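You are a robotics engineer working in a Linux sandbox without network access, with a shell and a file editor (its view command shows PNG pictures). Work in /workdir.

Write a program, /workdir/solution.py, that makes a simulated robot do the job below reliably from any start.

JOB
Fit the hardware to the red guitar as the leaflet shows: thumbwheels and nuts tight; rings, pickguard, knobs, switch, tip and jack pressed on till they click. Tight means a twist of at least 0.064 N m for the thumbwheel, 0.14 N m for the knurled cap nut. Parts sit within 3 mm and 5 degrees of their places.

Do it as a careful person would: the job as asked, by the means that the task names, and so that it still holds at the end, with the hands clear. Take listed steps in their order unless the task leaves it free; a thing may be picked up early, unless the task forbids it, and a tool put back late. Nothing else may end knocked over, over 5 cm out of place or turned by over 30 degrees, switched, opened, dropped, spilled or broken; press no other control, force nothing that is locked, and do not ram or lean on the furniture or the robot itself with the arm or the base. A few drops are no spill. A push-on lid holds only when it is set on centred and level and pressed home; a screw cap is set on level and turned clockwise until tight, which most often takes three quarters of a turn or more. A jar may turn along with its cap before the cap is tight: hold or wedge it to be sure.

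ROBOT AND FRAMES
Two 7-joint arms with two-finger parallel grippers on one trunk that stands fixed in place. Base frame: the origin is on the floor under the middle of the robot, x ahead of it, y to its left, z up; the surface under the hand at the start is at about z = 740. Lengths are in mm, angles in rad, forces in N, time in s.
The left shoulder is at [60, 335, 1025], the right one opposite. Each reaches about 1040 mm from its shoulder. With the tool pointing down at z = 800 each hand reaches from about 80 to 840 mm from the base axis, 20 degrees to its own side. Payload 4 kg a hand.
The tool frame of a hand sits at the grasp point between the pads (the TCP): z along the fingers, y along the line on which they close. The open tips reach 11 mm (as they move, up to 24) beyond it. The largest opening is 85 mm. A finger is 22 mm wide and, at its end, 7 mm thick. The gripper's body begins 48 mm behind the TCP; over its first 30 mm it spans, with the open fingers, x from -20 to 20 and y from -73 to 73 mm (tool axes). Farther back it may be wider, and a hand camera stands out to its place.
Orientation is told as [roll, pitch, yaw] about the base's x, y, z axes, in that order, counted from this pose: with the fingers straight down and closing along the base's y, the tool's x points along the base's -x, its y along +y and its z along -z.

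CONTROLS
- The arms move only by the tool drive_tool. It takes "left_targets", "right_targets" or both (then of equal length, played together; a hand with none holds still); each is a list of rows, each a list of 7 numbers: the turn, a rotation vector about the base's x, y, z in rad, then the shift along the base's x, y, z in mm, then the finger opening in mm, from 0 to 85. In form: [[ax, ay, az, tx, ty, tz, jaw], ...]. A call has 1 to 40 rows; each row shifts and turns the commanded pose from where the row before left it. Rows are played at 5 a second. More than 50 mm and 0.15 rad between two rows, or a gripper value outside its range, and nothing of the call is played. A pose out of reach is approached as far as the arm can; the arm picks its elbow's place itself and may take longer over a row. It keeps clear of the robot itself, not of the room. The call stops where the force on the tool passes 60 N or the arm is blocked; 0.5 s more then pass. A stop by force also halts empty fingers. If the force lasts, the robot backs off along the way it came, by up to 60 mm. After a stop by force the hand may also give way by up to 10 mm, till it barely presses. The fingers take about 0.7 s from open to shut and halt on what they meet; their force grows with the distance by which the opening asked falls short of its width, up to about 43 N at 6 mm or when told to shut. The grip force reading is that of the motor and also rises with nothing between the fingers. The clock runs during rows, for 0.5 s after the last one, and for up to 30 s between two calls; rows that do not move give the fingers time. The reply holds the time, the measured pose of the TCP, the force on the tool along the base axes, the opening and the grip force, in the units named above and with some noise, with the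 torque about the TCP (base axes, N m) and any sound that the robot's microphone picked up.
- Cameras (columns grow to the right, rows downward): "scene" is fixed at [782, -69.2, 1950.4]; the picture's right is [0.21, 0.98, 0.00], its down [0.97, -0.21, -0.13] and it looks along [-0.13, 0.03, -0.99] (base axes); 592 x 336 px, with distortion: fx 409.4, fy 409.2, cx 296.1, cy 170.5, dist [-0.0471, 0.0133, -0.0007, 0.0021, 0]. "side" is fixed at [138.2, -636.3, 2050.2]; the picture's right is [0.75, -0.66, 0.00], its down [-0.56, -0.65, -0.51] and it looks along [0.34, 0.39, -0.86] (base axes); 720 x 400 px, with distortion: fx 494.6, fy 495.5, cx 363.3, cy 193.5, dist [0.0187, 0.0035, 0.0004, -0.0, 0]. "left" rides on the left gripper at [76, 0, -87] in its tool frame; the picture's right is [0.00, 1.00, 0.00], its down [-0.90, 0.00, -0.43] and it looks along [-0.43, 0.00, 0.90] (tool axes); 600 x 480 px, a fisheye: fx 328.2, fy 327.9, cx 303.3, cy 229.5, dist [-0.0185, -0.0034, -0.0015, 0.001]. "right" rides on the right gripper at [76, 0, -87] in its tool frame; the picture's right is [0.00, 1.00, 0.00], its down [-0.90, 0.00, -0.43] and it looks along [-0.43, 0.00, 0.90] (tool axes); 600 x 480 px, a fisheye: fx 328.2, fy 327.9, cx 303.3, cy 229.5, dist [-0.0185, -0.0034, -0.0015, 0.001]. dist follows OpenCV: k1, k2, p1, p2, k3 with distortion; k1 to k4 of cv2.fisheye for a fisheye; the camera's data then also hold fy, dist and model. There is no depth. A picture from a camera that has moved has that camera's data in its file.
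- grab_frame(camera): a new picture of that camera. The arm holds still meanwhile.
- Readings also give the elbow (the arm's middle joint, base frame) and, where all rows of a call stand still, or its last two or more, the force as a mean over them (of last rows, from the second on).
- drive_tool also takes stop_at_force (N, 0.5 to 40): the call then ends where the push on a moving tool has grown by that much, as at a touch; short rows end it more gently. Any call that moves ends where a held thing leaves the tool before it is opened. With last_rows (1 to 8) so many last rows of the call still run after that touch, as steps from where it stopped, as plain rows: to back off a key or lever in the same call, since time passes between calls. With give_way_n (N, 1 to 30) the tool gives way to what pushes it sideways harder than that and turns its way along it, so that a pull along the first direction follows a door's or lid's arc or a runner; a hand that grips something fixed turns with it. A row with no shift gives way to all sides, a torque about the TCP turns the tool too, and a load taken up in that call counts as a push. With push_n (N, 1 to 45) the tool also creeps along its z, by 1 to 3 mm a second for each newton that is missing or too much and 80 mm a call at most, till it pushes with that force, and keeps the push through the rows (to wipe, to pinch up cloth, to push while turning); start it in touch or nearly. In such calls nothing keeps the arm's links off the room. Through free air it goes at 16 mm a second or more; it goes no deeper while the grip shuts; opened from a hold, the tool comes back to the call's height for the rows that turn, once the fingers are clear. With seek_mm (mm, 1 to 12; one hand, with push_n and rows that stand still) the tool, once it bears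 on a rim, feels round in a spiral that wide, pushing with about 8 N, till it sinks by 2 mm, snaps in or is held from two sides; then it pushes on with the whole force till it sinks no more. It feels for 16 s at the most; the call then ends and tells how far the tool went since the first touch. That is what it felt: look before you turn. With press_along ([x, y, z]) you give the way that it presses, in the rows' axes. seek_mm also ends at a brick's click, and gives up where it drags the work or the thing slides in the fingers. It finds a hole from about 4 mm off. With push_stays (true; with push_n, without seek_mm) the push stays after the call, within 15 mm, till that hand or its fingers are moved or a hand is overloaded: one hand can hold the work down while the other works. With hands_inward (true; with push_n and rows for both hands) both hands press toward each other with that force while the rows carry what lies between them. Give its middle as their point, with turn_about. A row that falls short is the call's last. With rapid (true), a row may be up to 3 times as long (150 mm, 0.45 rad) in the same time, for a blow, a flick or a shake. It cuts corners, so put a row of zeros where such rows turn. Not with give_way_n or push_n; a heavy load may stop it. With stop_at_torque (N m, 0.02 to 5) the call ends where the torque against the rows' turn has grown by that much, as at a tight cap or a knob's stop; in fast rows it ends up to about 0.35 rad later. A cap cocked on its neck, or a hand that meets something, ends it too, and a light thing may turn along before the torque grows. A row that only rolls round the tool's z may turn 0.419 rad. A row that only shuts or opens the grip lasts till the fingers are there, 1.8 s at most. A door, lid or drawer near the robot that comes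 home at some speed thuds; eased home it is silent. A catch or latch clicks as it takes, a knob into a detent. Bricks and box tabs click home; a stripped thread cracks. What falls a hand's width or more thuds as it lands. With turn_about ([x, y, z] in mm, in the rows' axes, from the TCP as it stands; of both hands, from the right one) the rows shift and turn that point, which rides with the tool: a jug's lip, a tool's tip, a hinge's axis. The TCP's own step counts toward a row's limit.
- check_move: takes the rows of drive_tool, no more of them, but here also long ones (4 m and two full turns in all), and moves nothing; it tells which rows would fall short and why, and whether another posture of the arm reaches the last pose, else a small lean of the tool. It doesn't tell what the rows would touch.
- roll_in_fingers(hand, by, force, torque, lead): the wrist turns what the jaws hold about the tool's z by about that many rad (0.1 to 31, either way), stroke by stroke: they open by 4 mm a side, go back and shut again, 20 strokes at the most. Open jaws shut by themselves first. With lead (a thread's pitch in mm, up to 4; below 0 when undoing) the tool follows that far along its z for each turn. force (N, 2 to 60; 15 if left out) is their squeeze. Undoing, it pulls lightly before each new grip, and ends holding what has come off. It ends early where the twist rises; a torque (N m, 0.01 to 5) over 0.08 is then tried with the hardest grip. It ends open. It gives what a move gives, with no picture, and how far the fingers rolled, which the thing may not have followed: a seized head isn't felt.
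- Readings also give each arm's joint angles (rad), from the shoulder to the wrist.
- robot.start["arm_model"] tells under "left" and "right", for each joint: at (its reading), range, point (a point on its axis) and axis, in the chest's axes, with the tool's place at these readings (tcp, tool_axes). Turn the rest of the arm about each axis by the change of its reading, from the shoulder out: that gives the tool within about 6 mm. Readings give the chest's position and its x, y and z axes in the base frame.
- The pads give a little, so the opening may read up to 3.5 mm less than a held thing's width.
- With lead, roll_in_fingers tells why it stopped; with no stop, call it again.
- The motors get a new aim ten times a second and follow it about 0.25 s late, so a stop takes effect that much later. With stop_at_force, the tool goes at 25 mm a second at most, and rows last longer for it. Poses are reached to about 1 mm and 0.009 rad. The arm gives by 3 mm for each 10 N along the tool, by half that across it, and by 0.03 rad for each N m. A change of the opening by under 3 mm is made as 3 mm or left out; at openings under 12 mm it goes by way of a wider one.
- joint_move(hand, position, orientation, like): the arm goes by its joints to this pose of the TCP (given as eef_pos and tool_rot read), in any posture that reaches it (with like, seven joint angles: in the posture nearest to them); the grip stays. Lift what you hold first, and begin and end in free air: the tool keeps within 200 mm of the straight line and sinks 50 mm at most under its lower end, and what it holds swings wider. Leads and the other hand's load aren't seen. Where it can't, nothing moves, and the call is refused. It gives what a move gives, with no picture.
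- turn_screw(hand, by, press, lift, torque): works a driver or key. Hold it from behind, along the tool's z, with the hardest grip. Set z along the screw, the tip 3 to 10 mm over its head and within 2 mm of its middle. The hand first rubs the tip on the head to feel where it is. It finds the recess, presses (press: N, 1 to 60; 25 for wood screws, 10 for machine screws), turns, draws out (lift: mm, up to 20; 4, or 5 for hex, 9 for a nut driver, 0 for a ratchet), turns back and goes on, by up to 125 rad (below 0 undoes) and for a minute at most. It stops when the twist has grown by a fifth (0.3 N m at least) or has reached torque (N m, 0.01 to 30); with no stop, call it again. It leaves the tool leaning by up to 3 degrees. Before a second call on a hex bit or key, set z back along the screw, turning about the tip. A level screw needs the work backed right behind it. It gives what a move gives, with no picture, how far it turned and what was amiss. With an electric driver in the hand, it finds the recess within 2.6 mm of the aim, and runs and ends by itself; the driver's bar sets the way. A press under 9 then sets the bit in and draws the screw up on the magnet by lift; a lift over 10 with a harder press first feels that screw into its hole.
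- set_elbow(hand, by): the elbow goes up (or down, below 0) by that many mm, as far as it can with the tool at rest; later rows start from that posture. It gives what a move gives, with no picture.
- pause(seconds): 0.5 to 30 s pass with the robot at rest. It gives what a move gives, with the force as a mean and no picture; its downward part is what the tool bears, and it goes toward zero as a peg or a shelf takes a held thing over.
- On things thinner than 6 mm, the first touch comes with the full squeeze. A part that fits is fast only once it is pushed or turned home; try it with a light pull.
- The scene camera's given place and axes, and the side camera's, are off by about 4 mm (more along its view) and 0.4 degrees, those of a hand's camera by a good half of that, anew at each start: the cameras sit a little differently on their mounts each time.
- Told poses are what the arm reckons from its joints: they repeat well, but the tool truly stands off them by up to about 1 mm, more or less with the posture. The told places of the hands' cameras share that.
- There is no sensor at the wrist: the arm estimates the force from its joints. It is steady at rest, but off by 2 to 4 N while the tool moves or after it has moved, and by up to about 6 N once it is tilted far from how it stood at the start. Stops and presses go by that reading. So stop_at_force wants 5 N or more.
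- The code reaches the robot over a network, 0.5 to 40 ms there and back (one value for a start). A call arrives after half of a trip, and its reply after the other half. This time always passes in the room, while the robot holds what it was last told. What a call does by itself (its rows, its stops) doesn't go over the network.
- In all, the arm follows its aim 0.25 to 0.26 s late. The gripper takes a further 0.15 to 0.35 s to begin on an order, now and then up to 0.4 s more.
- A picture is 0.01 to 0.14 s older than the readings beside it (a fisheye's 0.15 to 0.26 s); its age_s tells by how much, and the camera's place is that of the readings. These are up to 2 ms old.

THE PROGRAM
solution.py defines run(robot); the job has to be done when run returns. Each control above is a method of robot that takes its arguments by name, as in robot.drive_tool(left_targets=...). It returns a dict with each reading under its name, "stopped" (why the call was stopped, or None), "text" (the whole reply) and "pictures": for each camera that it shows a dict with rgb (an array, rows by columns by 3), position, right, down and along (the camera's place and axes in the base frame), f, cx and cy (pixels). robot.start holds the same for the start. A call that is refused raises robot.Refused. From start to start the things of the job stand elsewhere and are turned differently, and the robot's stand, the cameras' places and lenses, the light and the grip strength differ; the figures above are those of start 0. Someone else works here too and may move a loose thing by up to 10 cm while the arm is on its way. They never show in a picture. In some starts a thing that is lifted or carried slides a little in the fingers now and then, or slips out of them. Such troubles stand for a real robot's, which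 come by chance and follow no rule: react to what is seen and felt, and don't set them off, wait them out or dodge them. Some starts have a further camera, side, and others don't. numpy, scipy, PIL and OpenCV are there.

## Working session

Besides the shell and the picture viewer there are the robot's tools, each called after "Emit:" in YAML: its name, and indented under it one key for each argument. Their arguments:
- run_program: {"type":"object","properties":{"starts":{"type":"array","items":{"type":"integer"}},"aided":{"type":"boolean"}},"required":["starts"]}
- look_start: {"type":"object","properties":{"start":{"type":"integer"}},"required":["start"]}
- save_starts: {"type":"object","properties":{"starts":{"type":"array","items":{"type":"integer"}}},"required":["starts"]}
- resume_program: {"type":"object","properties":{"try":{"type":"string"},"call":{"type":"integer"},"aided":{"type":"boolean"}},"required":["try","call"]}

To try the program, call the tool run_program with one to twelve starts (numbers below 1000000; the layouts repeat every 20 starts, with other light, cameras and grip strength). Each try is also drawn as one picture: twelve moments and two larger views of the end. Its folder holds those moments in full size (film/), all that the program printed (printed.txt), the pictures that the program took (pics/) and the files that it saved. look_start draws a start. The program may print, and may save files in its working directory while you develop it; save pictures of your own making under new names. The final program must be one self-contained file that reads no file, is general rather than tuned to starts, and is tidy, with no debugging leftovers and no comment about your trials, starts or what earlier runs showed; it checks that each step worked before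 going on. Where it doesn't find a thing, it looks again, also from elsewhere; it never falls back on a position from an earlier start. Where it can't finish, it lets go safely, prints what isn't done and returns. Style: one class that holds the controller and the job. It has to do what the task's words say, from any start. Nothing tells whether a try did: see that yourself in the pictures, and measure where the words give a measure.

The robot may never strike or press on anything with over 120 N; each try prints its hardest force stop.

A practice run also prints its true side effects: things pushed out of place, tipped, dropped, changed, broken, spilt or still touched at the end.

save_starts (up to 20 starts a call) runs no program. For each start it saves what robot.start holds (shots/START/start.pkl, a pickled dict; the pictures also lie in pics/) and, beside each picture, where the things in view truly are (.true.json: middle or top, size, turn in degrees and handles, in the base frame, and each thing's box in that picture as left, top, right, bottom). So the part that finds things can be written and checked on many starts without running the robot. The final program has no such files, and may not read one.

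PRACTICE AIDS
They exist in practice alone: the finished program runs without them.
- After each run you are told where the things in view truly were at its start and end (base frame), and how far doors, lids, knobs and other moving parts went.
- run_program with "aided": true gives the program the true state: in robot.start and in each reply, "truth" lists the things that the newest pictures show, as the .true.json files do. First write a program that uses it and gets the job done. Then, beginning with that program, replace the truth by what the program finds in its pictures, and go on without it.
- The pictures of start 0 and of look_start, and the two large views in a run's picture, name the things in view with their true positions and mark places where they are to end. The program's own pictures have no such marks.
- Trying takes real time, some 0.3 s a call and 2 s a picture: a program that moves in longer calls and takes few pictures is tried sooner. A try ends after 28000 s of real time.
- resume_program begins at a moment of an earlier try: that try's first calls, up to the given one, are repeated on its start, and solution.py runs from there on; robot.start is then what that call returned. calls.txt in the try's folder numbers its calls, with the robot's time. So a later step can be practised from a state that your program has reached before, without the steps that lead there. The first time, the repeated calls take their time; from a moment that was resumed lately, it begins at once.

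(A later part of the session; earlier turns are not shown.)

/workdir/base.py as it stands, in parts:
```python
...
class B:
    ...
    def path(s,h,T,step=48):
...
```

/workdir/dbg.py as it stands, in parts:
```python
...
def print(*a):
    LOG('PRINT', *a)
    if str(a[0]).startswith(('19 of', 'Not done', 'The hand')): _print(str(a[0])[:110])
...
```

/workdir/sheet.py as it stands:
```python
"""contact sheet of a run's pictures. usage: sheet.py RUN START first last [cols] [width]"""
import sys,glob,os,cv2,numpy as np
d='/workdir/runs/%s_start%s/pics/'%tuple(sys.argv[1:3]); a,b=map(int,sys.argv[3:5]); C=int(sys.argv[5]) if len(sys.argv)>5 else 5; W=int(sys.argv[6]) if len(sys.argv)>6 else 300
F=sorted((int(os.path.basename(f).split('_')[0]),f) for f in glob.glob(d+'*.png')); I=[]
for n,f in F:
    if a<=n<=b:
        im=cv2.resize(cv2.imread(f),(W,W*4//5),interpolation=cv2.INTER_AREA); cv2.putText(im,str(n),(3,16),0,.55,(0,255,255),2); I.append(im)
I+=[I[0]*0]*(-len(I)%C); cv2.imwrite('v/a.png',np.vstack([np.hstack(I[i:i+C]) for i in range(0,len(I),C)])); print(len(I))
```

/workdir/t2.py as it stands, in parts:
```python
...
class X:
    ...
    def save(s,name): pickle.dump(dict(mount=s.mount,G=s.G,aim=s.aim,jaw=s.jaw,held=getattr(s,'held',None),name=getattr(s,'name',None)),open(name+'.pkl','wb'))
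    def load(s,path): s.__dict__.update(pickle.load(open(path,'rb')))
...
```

View /workdir/runs/042_start235/film.png

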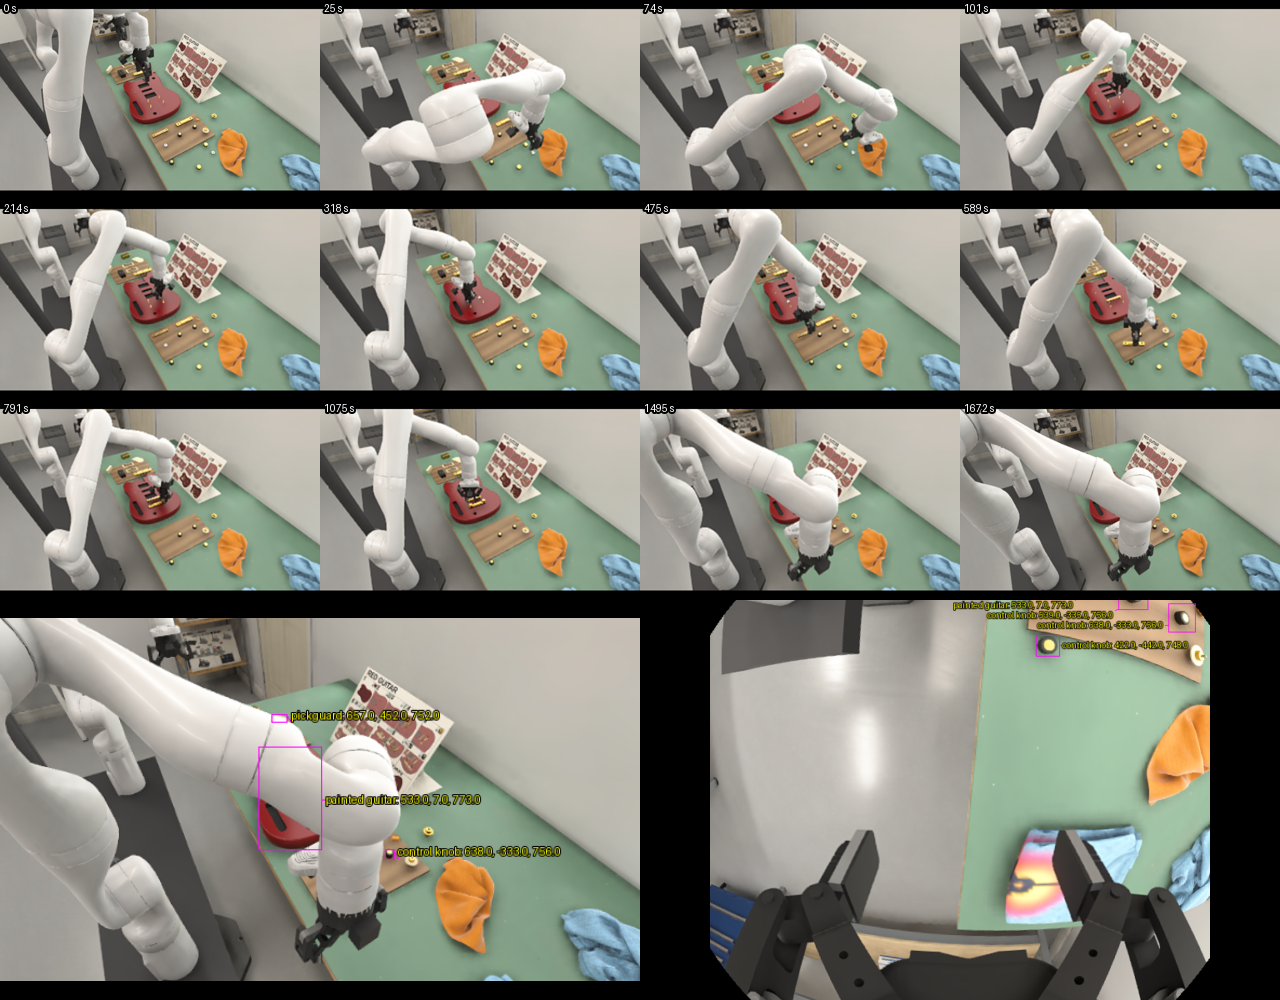

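```bash
cd /workdir && ls runs/042_start235/pics/*.png | sed 's/.*\///' | tr '\n' ' '; cat runs/042_start235/printed.txt | head -20; cat dbg.py | head -120
```

```text
000_left.png 000_right.png 000_scene.png 000_side.png 008_right.png 010_right.png 012_right.png 015_right.png 017_right.png 019_right.png 022_right.png 024_right.png 026_right.png 032_left.png 034_left.png 036_left.png 039_left.png 041_left.png 043_left.png 046_left.png 048_left.png 055_right.png 060_right.png 065_right.png 076_right.png 078_right.png 094_right.png 098_right.png 103_right.png 107_right.png 117_right.png 119_right.png 134_right.png 139_right.png 141_right.png 144_right.png 154_right.png 156_right.png 158_right.png 161_right.png 163_right.png 166_right.png 176_right.png 183_right.png 185_right.png 189_right.png 198_right.png 200_right.png 209_right.png 212_right.png 214_right.png 217_right.png 222_right.png 225_right.png 227_right.png 229_right.png 231_right.png 234_right.png 244_right.png 252_right.png 254_right.png 258_right.png 267_right.png 269_right.png 277_right.png 281_right.png 285_right.png 289_right.png 298_right.png 300_right.png 318_right.png 321_right.png 325_right.png 329_right.png 338_right.png 340_right.png 357_right.png 359_right.png 361_right.png 363_right.png 365_right.png 367_right.png 369_right.png 371_right.png 373_right.png 376_left.png 378_left.png 380_left.png 382_left.png 384_left.png 386_left.png 389_left.png 392_right.png 394_right.png 396_right.png 398_right.png 400_right.png 402_right.png 404_right.png 408_left.png 410_left.png 412_left.png 414_left.png 416_left.png 419_left.png 421_left.png 423_left.png 427_right.png 436_right.png 438_right.png 440_right.png 442_right.png 445_right.png 450_right.png 459_right.png 461_right.png 463_right.png 465_right.png 468_right.png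 471_right.png 473_right.png 475_right.png 477_right.png 479_right.png 482_right.png 484_right.png 486_right.png 488_right.png 490_right.png 492_right.png 495_left.png 497_left.png 499_left.png 501_left.png 503_left.png 505_left.png 507_left.png 511_right.png 513_right.png 515_right.png 517_right.png 519_right.png 522_right.png 524_right.png 528_left.png 530_left.png 532_left.png 534_left.png 536_left.png 538_left.png 540_left.png 543_right.png 545_right.png 547_right.png 549_right.png 551_right.png 553_right.png 555_right.png 560_left.png 562_left.png 564_left.png 566_left.png 568_left.png 570_left.png 572_left.png 576_right.png 578_right.png 580_right.png 582_right.png 584_right.png 586_right.png 588_right.png 591_left.png 594_left.png 596_left.png 598_left.png 600_left.png 602_left.png 604_left.png 607_right.png 609_right.png 611_right.png 613_right.png 615_right.png 617_right.png 619_right.png 623_left.png 625_left.png 627_left.png 629_left.png 631_left.png 633_left.png 1 of 19: the thumbwheel is fitted
2 of 19: the thumbwheel is fitted
The saddle bridge: it slipped out of the fingers
3 of 19: the saddle bridge is fitted
The tailpiece bar: it is no longer where it was seen
4 of 19: the tailpiece bar is fitted
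5 of 19: the cap nut is fitted
6 of 19: the cap nut is fitted
The covered pickup: the fingers did not close on it
The covered pickup: the fingers did not close on it
The covered pickup: the hands can't get at it
Not done (no covered pickup is to be seen): covered pickup, slim pickup, twin-coil pickup, pickup ring, pickup ring, pickguard, control plate, control knob, control knob, control knob, jack, switch, switch tip


# ---- development wrapper (not part of the final program) ----
import pickle, time, os, json, traceback
cv2.setNumThreads(1)
CAP, DROP = 3600, 0.0
class Proxy:
    def __init__(s, robot): s.r = robot; s.start = robot.start; s.Refused = robot.Refused; s.n = 0
    def __getattr__(s, k):
        def f(**a):
            try: r = getattr(s.r, k)(**a)
            except s.Refused as e: LOG('REFUSED', k, str(e)[:200]); raise
            s.n += 1
            if (r.get('clock') or 0) > CAP: raise SystemExit
            if k == 'grab_frame' and r.get('truth'): JOB.__class__.truth = r['truth']
            if k == 'joint_move': LOG('   joint_move', np.array(r[JOB.hand + '_joint angles']))
            if r.get('heard'): LOG('   heard', r['heard'])
            if r.get('stopped') and 'as much as was asked' not in r['stopped']: LOG('   stopped', r['stopped'][:200])
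            if k == 'roll_in_fingers': LOG('   rolled', r.get('fingers rolled'), r.get('strokes'), 'by', round(a['by'], 1), (inverse(JOB.guitar) @ frame(r[JOB.hand + '_eef_pos']))[:3, 3], r[JOB.hand + '_contact_force'])
            ex = {q: v for q, v in r.items() if not q.startswith(('left', 'right', 'chest', 'stopped', 'fingers r', 'strokes')) and q not in ('text', 'pictures', 'truth', 'clock', 'heard', 'taken') and v is not None}
            if ex: LOG('   extra', str(ex)[:260])
            return r
        return f
def fmt(x):
    if isinstance(x, (float, np.floating)): return '%.2f' % x
    if isinstance(x, np.ndarray): return '[' + ' '.join('%.1f' % v for v in x.ravel()) + ']'
    return str(x)
def LOG(*a):
    with open('dbg.txt', 'a') as f: f.write('%d %.0f ' % (JOB.robot.n, JOB.state.get('clock') or 0) + ' '.join(map(fmt, a)) + '\n')
def desc(t): return '%s %s y%.0f t%.0f s%.2f' % (t.name, fmt(carry(t.pose, SHAPES[t.name].middle)), np.degrees(yaw_of(t.pose)), np.degrees(tilt_of(t.pose)), t.sure)
_print = print
def print(*a):
    LOG('PRINT', *a)
    if str(a[0]).startswith(('19 of', 'Not done', 'The hand')): _print(str(a[0])[:110])
class Dbg(GuitarJob):
    views = []; truth = None; dropping = False; dropped = set()
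    def look(s):
        v = super().look(); s.views.append(dict(n=s.robot.n, hand=s.hand, pose=v.pose, tool=v.tool, jaw=s.width(), guitar=s.guitar, load=s.load and (s.load.name, s.load.held))); return v
    def snap(s):
        d = {k: v for k, v in vars(s).items() if k not in ('robot', 'state', 'cells', 'table', 'free', 'clutter')}
        pickle.dump(d, open('state%d.pkl' % s.robot.n, 'wb')); pickle.dump(s.views, open('views.pkl', 'wb'))
    def survey(s):
        if os.path.exists('/workdir/resume.json') and not s.robot.start.get('clock') == 0:
            r = json.load(open('/workdir/resume.json'))
            vars(s).update(pickle.load(open(r['dir'] + '/static.pkl', 'rb'))); vars(s).update(pickle.load(open(r['dir'] + '/state%d.pkl' % r['call'], 'rb'))); s.robot.n = r['call']
            s.skip = len(s.fitted)
        else:
            super().survey(); s.skip = 0
            LOG('guitar', s.guitar[:3, 3], np.degrees(yaw_of(s.guitar)), 'cpu', time.process_time())
            for t in s.loose: LOG('  ', desc(t))
        pickle.dump({k: getattr(s, k) for k in ('cells', 'table', 'free', 'clutter')}, open('static.pkl', 'wb'))
    def install(s, step):
        if s.skip: s.skip -= 1; return
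        LOG('== STEP', len(s.fitted) + 1, step.name, 'cpu', time.process_time()); s.snap(); super().install(step)
    def inspect(s, t):
        r = super().inspect(t); LOG(' inspect', desc(t), '->', r and desc(r), r and np.array(r.terms) * 10, r and ['%s t%.0f y%.0f %.2f' % (q.name[:5], np.degrees(tilt_of(q.pose)), np.degrees(yaw_of(q.pose)), q.sure) for q in s.report if q.name != r.name or q.pose[:3, 2] @ r.pose[:3, 2] < .8 or (KINDS[r.name].repeats > 4 and q.pose[:3, 0] @ r.pose[:3, 0] < 0)][:1]); s.report = (); return r
    def discover(s, views, where, name=None):
        if name is None: return super().discover(views, where)
        LOG(' search', name, len(views)); old = list(s.loose); super().discover(views, where, name)
        LOG('   truth', [(q.get('centre'), q.get('tilt')) for q in (s.truth['things'] if isinstance(s.truth, dict) else s.truth or ()) if name in str(q.get('name'))])
        for t in s.loose:
            if not any(t is o for o in old): LOG('   new', desc(t))
    def take_hold(s, t, p):
        g = t.pose @ p.grasp; LOG(' pick', p.hand, 'pitch', np.degrees(np.arctan2(-g[2, 0], -g[2, 2])), 'cost', p.cost, 'open', p.opening, 'to', p.spot[:3, 3] if hasattr(p, 'spot') else 'seat', 'q3', s.state[p.hand + '_joint angles'][2])
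        super().take_hold(t, p); LOG('   width', s.load.width, 'held', s.load.held[:3, 3])
    def grip(s, o):
        super().grip(o); o == 0 and not s.load and LOG('   shut to', s.width())
    def sight_load(s, v):
        r = super().sight_load(v); d = inverse(s.load.gripped); LOG('   load slid', *r, (s.load.held - s.load.gripped)[:3, 3], np.degrees(turn_of(s.load.held @ d))); s.views[-1]['load'] = (s.load.name, s.load.held); return r
    def sight_guitar(s, v, o):
        g = s.guitar; r = super().sight_guitar(v, o); r = r and fit(s.guitar_shape(), s.guitar, [v], (1e-4,) * 6, (2,), o)[1]; p = carry(inverse(g), o[0][1][:3, 3]); LOG('   guitar', r, carry(s.guitar, p) - carry(g, p)); s.views[-1]['guitar'] = s.guitar; return r
    def push(s, f, **o):
        super().push(f, **o); LOG('   push', f, o or '', s.load and (inverse(s.guitar) @ s.pose() @ s.load.held)[:3, 3], s.state[s.hand + '_contact_force'])
    def confirm(s, step, *a):
        try: super().confirm(step, *a)
        finally: LOG('   confirm', *getattr(s, 'report', ()))
    def drag(s, t):
        p = plan_drag(t.name, t.pose, s.scene(t)); LOG(' DRAG', desc(t), p and (p[0], p[1][:3, 3], p[1][:3, 2], p[2])); super().drag(t)
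    def set_down(s, p):
        super().set_down(p); LOG('   set down', desc(s.loose[-1]))
    def travel(s, goal):
        if s.load and DROP and len(s.fitted) not in s.dropped:
            s.dropped.add(len(s.fitted)); s.__class__.dice = np.random.default_rng(int(abs(s.aim[0, 3]) * 1000)); s.__class__.dropping = s.dice.random() < DROP
        try: super().travel(goal)
        finally: s.__class__.dropping = False
    def move(s, pose, *a, **k):
        if s.dropping and s.load and length((pose - s.aim)[:2, 3]) > 100:
            P = way_between(s.hand, s.aim, pose, s.twist(), 28); n = int(s.dice.integers(3, 11)); P = [*P, P[-1], P[-1], P[-1]][:n + 2]; w = s.width()
            rows = [[*map(float, turn_of(q @ inverse(p))), *map(float, (q - p)[:3, 3]), 0.0 if i < len(P) - 4 else min(w + 14, 85)] for i, (p, q) in enumerate(zip(P, P[1:]))]
            s.hear(s.robot.drive_tool(**{s.hand + '_targets': rows})); s.aim = s.pose(); s.jaw = rows[-1][-1]
            LOG(' DROP', s.load.name, s.aim[:3, 3], carry(inverse(s.guitar), s.aim[:3, 3])); s.load, s.last_seen = None, np.r_[s.aim[:2, 3], TABLE + BOARD]
            raise RuntimeError('dropped on purpose')
        r = super().move(pose, *a, **k)
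        if k.get('stop_at_force') == 9 and length(s.pose()[:3, 3] - pose[:3, 3]) > 2.5 or 'push_n' in k and k.get('step') == 4: LOG('   short', s.pose()[:3, 3] - pose[:3, 3], s.state[s.hand + '_contact_force'], str(s.state['stopped'])[:60], s.state[s.hand + '_joint angles'])
        return r
def run(robot):
    global JOB
    JOB = Dbg(Proxy(robot))
    try: JOB.run()
    except SystemExit: _print('CAP')
    except Exception: LOG(traceback.format_exc()); _print(traceback.format_exc()[-600:])
    finally: JOB.snap(); LOG('END cpu', time.process_time())
```

```bash
cd /workdir && python sheet.py 042 235 8 48 5 380
```

```text
20
```

View /workdir/v/a.png

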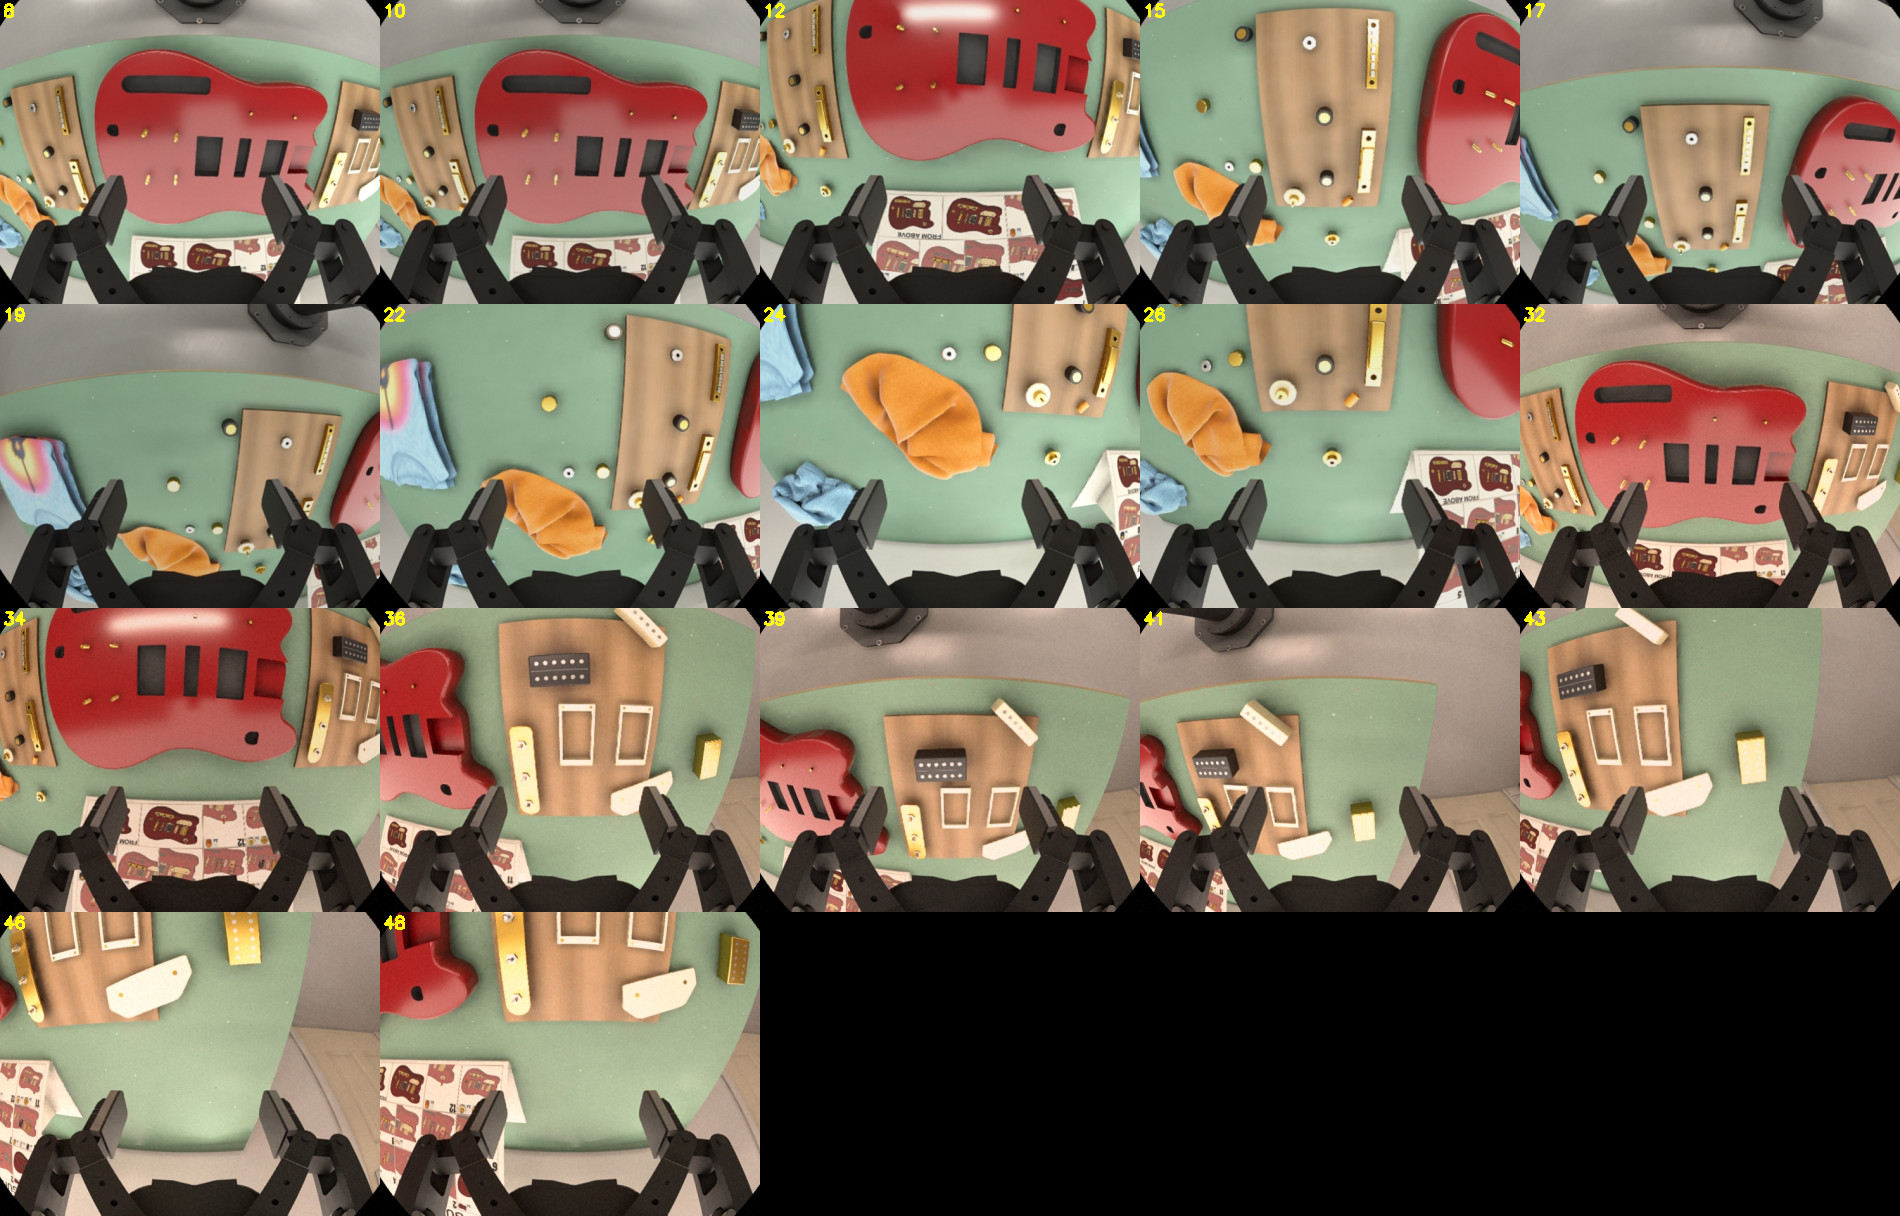

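```bash
cd /workdir && cat u13.py; cat both.sh; python - <<'E'
import cv2,numpy as np
for n in ('015_right','022_right','036_left','043_left','046_left','048_left','039_left'):
    im=cv2.imread('runs/042_start235/pics/%s.png'%n)[...,::-1].astype(np.float32)
    im=cv2.GaussianBlur(im,(0,0),.6)
    r,g,b=np.moveaxis(np.log(im+12),-1,0)
    m=(r-g<-0.1)&(b-g<0.02)&(g>4.3)
    m2=(r-g<-0.02)&(b-g<0.02)&(g>4.3)
    print(n,m.sum(),m2.sum(),np.median(np.dstack([r-g,b-g,g])[m],0) if m.sum() else None,np.median(np.dstack([r-g,b-g,g])[m2],0))
E
```

```text
"""replay of the survey's discovery; compares with the run's. usage: u13.py k K run"""
from dev import *
import sys,time
from collections import Counter
cv2.setNumThreads(1)
k,K=int(sys.argv[1]),int(sys.argv[2]); want=Counter(s.name for s in STEPS)
for d in sorted(glob.glob('/workdir/runs/%s_start*'%sys.argv[3]))[k::K]:
    s=int(d.split('start')[1]); _,V=runviews(sys.argv[3],s); n0=min(int(f.split('state')[-1][:-4]) for f in glob.glob(d+'/state*.pkl'))
    J=loadjob(d,n0); old=J.loose; J.loose=[]; views=[loadview(d,V[n]) for n in sorted(V) if n<=n0][-16:]
    for v in views: place_view(v,v.tool@J.mounts[v.meta['hand']]); gripper_shade(v,v.tool,v.meta['jaw']); read_tints(v)
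    t0=time.time(); J.discover(views,J.ground()<=TABLE+BOARD); c=Counter(t.name for t in J.loose); o=Counter(t.name for t in old)
    ch=[(t.name,round(t.sure,2),round(np.degrees(tilt_of(t.pose)))) for t in J.loose if not any(q.name==t.name and length(middle_of(q)-middle_of(t))<3 and abs(tilt_of(q.pose)-tilt_of(t.pose))<.2 for q in old)]
    print(s,'%.0fs'%(time.time()-t0),'miss',dict(want-c),'extra',dict(c-want),'| was',dict(want-o),dict(o-want),'changed',ch,flush=True)
#!/bin/bash
# both.sh script [args]: runs two halves
export OMP_NUM_THREADS=1 OPENBLAS_NUM_THREADS=1
s=$1; shift
timeout 560 python $s 0 2 "$@" > v/h0.txt 2>&1 & timeout 560 python $s 1 2 "$@" > v/h1.txt 2>&1; wait; cat v/h0.txt v/h1.txt | sort | cut -c1-${W:-200}
015_right 98074 101402 [-0.16827917 -0.16831708  5.2281427 ] [-0.16747141 -0.16832352  5.225782  ]
022_right 128285 131089 [-0.17276573 -0.1678276   5.2097993 ] [-0.17252445 -0.16786623  5.209002  ]
036_left 2551 88945 [-0.10284901 -0.22066545  5.1566944 ] [-0.07686567 -0.2097354   5.169812  ]
043_left 1246 101160 [-0.10346699 -0.22021985  5.184923  ] [-0.07808638 -0.20854664  5.183779  ]
046_left 1619 100166 [-0.10523891 -0.22273254  5.176298  ] [-0.07524896 -0.20087457  5.2912064 ]
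048_left 2527 98082 [-0.10522461 -0.22527218  5.0528693 ] [-0.07294106 -0.20085955  5.2507    ]
039_left 1027 65280 [-0.1025219  -0.22134876  5.162126  ] [-0.07841539 -0.21055889  5.1716967 ]
```

```bash
cd /workdir && ls shots | wc -l; ls shots/1000 shots/1000/pics; cat > cs1.py <<'E'
import cv2,numpy as np,glob,re,pickle
seen={}
for f in glob.glob('shots/*/pics/*_left.png')+glob.glob('shots/*/pics/*_right.png')+glob.glob('runs/*/pics/000_left.png')+glob.glob('runs/*/pics/000_right.png'):
    s=int(re.search(r'(?:shots/|start)(\d+)/',f).group(1)); seen[s,'left' in f]=f
R=[]
for (s,l),f in sorted(seen.items()):
    im=cv2.GaussianBlur(cv2.imread(f)[...,::-1].astype(np.float32),(0,0),1.5)
    r,g,b=np.moveaxis(np.log(im+12),-1,0); C=np.dstack([r-g,b-g,g])
    grip=np.median(C[440:475,230:370].reshape(-1,3),0)
    d=C[...,:2]-grip[:2]*1.2
    m=(d[...,0]<-0.1)&(d[...,1]<-0.05)&(g>4.3)
    t=np.median(C[m],0) if m.sum()>500 else np.full(3,np.nan)
    R.append([s,l,m.sum(),*t,*grip])
R=np.array(R); np.save('v/camstat.npy',R); np.set_printoptions(precision=3,suppress=True,linewidth=200)
print(len(R)); X=np.c_[R[:,2:],R[:,3]+R[:,4],R[:,3]-R[:,4],R[:,3:5]-1.2*R[:,6:8]]
for q in (0,1,5,50,95,99,100): print(q,np.nanpercentile(X,q,axis=0))
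print(np.nanstd(X,0))
print(R[np.argsort(-R[:,3])[:8]])
print(R[np.argsort(-R[:,4])[:8]])
print(R[np.argsort(-R[:,5])[:8]])
print(R[np.argsort(R[:,5])[:5]])
E
python cs1.py
```

```text
120
shots/1000:
pics
start.pkl

shots/1000/pics:
000_left.json
000_left.png
000_left.true.json
000_right.json
000_right.png
000_right.true.json
000_scene.json
000_scene.png
000_scene.true.json
000_side.json
000_side.png
000_side.true.json
432
0 [23613.       -0.3      -0.253     4.649    -0.1      -0.138     3.445    -0.433    -0.235    -0.272    -0.124]
1 [45383.62     -0.279    -0.231     4.936    -0.058    -0.12      3.547    -0.424    -0.185    -0.248    -0.121]
5 [49973.9      -0.254    -0.215     4.995    -0.034    -0.102     3.625    -0.406    -0.141    -0.241    -0.113]
50 [67869.5      -0.204    -0.153     5.187     0.016    -0.048     3.835    -0.356    -0.051    -0.222    -0.097]
95 [89879.25     -0.149    -0.099     5.367     0.072     0.005     4.065    -0.311     0.054    -0.204    -0.079]
99 [94462.28     -0.127    -0.08      5.422     0.091     0.027     4.128    -0.291     0.08     -0.192    -0.071]
100 [99282.       -0.018    -0.038     5.491     0.211     0.07      4.202    -0.243     0.207    -0.181    -0.066]
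[12668.332     0.033     0.034     0.116     0.033     0.033     0.13      0.028     0.061     0.012     0.01 ]
[[ 1086.        1.    60063.       -0.018    -0.225     5.121     0.211    -0.12      3.817]
 [  235.        1.    80063.       -0.076    -0.211     5.194     0.141    -0.101     3.871]
 [ 1073.        1.    92593.       -0.105    -0.221     5.212     0.103    -0.118     3.911]
 [ 1027.        0.    44450.       -0.123    -0.175     5.165     0.097    -0.075     3.721]
 [  234.        1.    63510.       -0.126    -0.184     5.201     0.08     -0.077     3.764]
 [ 1087.        1.    46551.       -0.129    -0.181     5.12      0.076    -0.07      3.666]
 [  226.        0.    64053.       -0.129    -0.178     4.968     0.089    -0.072     3.67 ]
 [  202.        0.    60335.       -0.131    -0.178     5.319     0.083    -0.081     3.726]]
[[  220.        1.    67755.       -0.273    -0.038     5.184    -0.055     0.07      3.885]
 [  213.        0.    82580.       -0.256    -0.069     5.026    -0.034     0.034     3.662]
 [ 1058.        0.    55969.       -0.285    -0.078     5.193    -0.071     0.03      3.816]
 [   33.        1.    85148.       -0.224    -0.078     5.239    -0.011     0.038     4.059]
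 [  103.        0.    68082.       -0.237    -0.079     5.139    -0.028     0.028     3.642]
 [ 1072.        1.    77879.       -0.212    -0.082     5.186     0.013     0.019     3.974]
 [   23.        1.    60068.       -0.293    -0.088     5.195    -0.076     0.014     3.728]
 [ 1003.        1.    60368.       -0.248    -0.088     5.467    -0.048     0.02      4.066]]
[[  137.        0.    23613.       -0.222    -0.094     5.491    -0.026     0.001     4.197]
 [ 1003.        1.    60368.       -0.248    -0.088     5.467    -0.048     0.02      4.066]
 [  104.        1.    68461.       -0.18     -0.168     5.456     0.038    -0.06      4.202]
 [ 1010.        0.    53570.       -0.206    -0.096     5.428     0.011    -0.004     3.987]
 [ 1003.        0.    48398.       -0.206    -0.092     5.422    -0.005     0.001     3.835]
 [   35.        0.    61023.       -0.212    -0.126     5.421    -0.006    -0.039     3.85 ]
 [  100.        1.    72031.       -0.203    -0.158     5.414     0.01     -0.049     4.154]
 [ 1008.        1.    84114.       -0.137    -0.19      5.409     0.082    -0.089     4.087]]
[[ 1050.        1.    57852.       -0.195    -0.197     4.649     0.035    -0.08      3.445]
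 [ 1011.        0.    72783.       -0.212    -0.16      4.878     0.016    -0.061     3.5  ]
 [  224.        1.    76629.       -0.2      -0.138     4.905     0.023    -0.025     3.672]
 [ 1078.        1.    61307.       -0.256    -0.103     4.929    -0.026     0.005     3.65 ]
 [  113.        1.    82846.       -0.183    -0.232     4.933     0.047    -0.108     3.674]]
```

View /workdir/runs/042_start232/film.png

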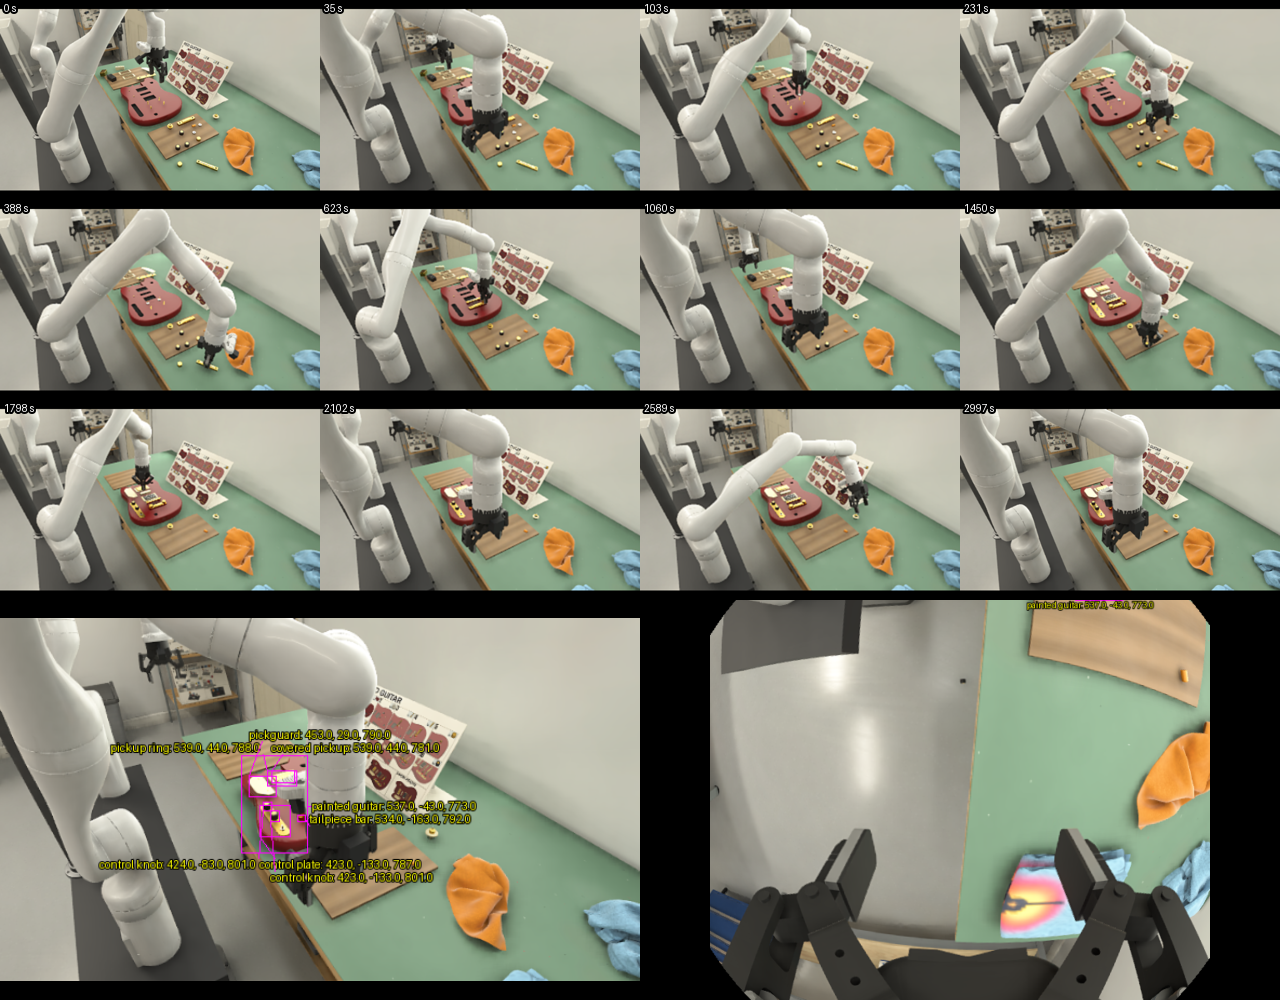

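```bash
cd /workdir && cat > pl.py <<'E'
"""camera positions of a run's pictures. usage: pl.py RUN START first last"""
import sys,glob,os,json,numpy as np
d='/workdir/runs/%s_start%s/pics/'%tuple(sys.argv[1:3]); a,b=map(int,sys.argv[3:5])
for n,f in sorted((int(os.path.basename(f).split('_')[0]),f) for f in glob.glob(d+'*.json')):
    if a<=n<=b:
        j=json.load(open(f)); p,al=np.array(j['position']),np.array(j['along']); print(n,f.split('_')[-1][:-5],p.round(),(p+al*(760-p[2])/al[2]).round()[:2])
E
python pl.py 042 232 520 700 | head -70
```

```text
523 right [424. -65. 904.] [ 424. -184.]
527 right [ 460. -502.  878.] [ 486. -407.]
531 right [ 494. -377.  877.] [ 469. -472.]
535 right [ 543. -401.  906.] [ 484. -435.]
545 right [ 574. -289.  980.] [ 392. -289.]
547 right [ 397. -184.  980.] [ 490. -345.]
550 right [ 394. -393.  980.] [ 485. -234.]
553 right [ 544. -436.  877.] [ 545. -339.]
557 right [ 547. -309.  877.] [ 547. -407.]
561 right [ 610. -334.  905.] [ 552. -371.]
570 right [426.  -9. 931.] [424. -87.]
572 right [425.  -8. 925.] [423. -86.]
583 right [426.  -8. 938.] [423. -92.]
586 right [ 504. -508.  877.] [ 529. -414.]
590 right [ 540. -386.  878.] [ 514. -481.]
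594 right [ 594. -422.  905.] [ 529. -444.]
604 right [437. -60. 930.] [ 422. -139.]
606 right [436. -60. 924.] [ 423. -135.]
617 right [437. -60. 939.] [ 421. -143.]
619 right [472. -36. 990.] [ 566. -203.]
621 right [ 286. -315.  993.] [ 395. -343.]
623 right [ 311. -618.  990.] [ 447. -483.]
625 right [ 586. -652.  990.] [ 539. -468.]
627 right [ 761. -544. 1016.] [ 712. -532.]
629 right [ 792. -262.  993.] [ 715. -339.]
631 right [ 523. -224.  989.] [ 574. -410.]
633 right [425. 118. 989.] [589.  21.]
637 left [296. 189. 988.] [460. 283.]
639 left [406. 308. 986.] [408. 498.]
641 left [664. 371. 986.] [500. 465.]
643 left [ 757.  463. 1011.] [655. 404.]
645 left [704. 379. 987.] [705. 189.]
647 left [466. 342. 987.] [601. 206.]
651 right [ 470. -260.  990.] [565. -93.]
653 right [ 436. -474.  990.] [ 388. -287.]
655 right [ 529. -562.  990.] [ 344. -513.]
657 right [ 647. -438.  990.] [ 513. -573.]
659 right [ 673. -402.  989.] [ 723. -590.]
661 right [ 594. -282.  990.] [ 761. -378.]
663 right [ 462. -436.  991.] [ 598. -303.]
665 right [537. -81. 987.] [539. -69.]
669 left [515. 191. 987.] [352. 285.]
671 left [513. 497. 988.] [349. 402.]
673 left [588. 554. 987.] [538. 370.]
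675 left [611. 529. 982.] [620. 519.]
677 left [584. 221. 988.] [766. 268.]
679 left [524. 132. 987.] [574. 315.]
683 right [ 660. -181.  989.] [ 476. -134.]
685 right [ 497. -259.  990.] [ 362. -395.]
687 right [ 407. -400.  990.] [ 406. -590.]
690 right [ 444. -462.  990.] [ 611. -558.]
692 right [ 592. -596.  985.] [ 602. -590.]
694 right [ 704. -476.  990.] [ 704. -285.]
696 right [ 667. -414.  990.] [ 501. -317.]
698 right [642. 113. 992.] [548.  57.]
```

```bash
cd /workdir && python sheet.py 042 232 527 557 4 480; grep -n "" runs/042_start232/calls.txt | sed -n 480,520p | tr '\n' ';'
```

```text
8
480:480 1330.5 s drive_tool;481:481 1336.0 s drive_tool;482:482 1337.1 s drive_tool;483:483 1337.2 s grab_frame;484:484 1338.0 s drive_tool;485:485 1343.2 s drive_tool;486:486 1344.3 s drive_tool;487:487 1344.3 s grab_frame;488:488 1345.4 s drive_tool;489:489 1347.1 s drive_tool;490:490 1348.2 s drive_tool;491:491 1348.3 s grab_frame;492:492 1350.4 s drive_tool;493:493 1351.6 s drive_tool;494:494 1354.1 s drive_tool;495:495 1356.0 s drive_tool;496:496 1357.4 s drive_tool;497:497 1358.5 s drive_tool;498:498 1360.3 s drive_tool;499:499 1362.1 s drive_tool;500:500 1364.7 s drive_tool;501:501 1364.7 s grab_frame;502:502 1368.9 s drive_tool;503:503 1368.9 s grab_frame;504:504 1376.2 s drive_tool;505:505 1376.2 s grab_frame;506:506 1378.4 s drive_tool;507:507 1379.5 s drive_tool;508:508 1379.5 s grab_frame;509:509 1380.4 s drive_tool;510:510 1385.5 s drive_tool;511:511 1386.6 s drive_tool;512:512 1386.6 s grab_frame;513:513 1387.7 s drive_tool;514:514 1389.9 s drive_tool;515:515 1391.0 s drive_tool;516:516 1391.1 s grab_frame;517:517 1393.2 s drive_tool;518:518 1394.4 s drive_tool;519:519 1396.9 s drive_tool;520:520 1398.8 s drive_tool;
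```

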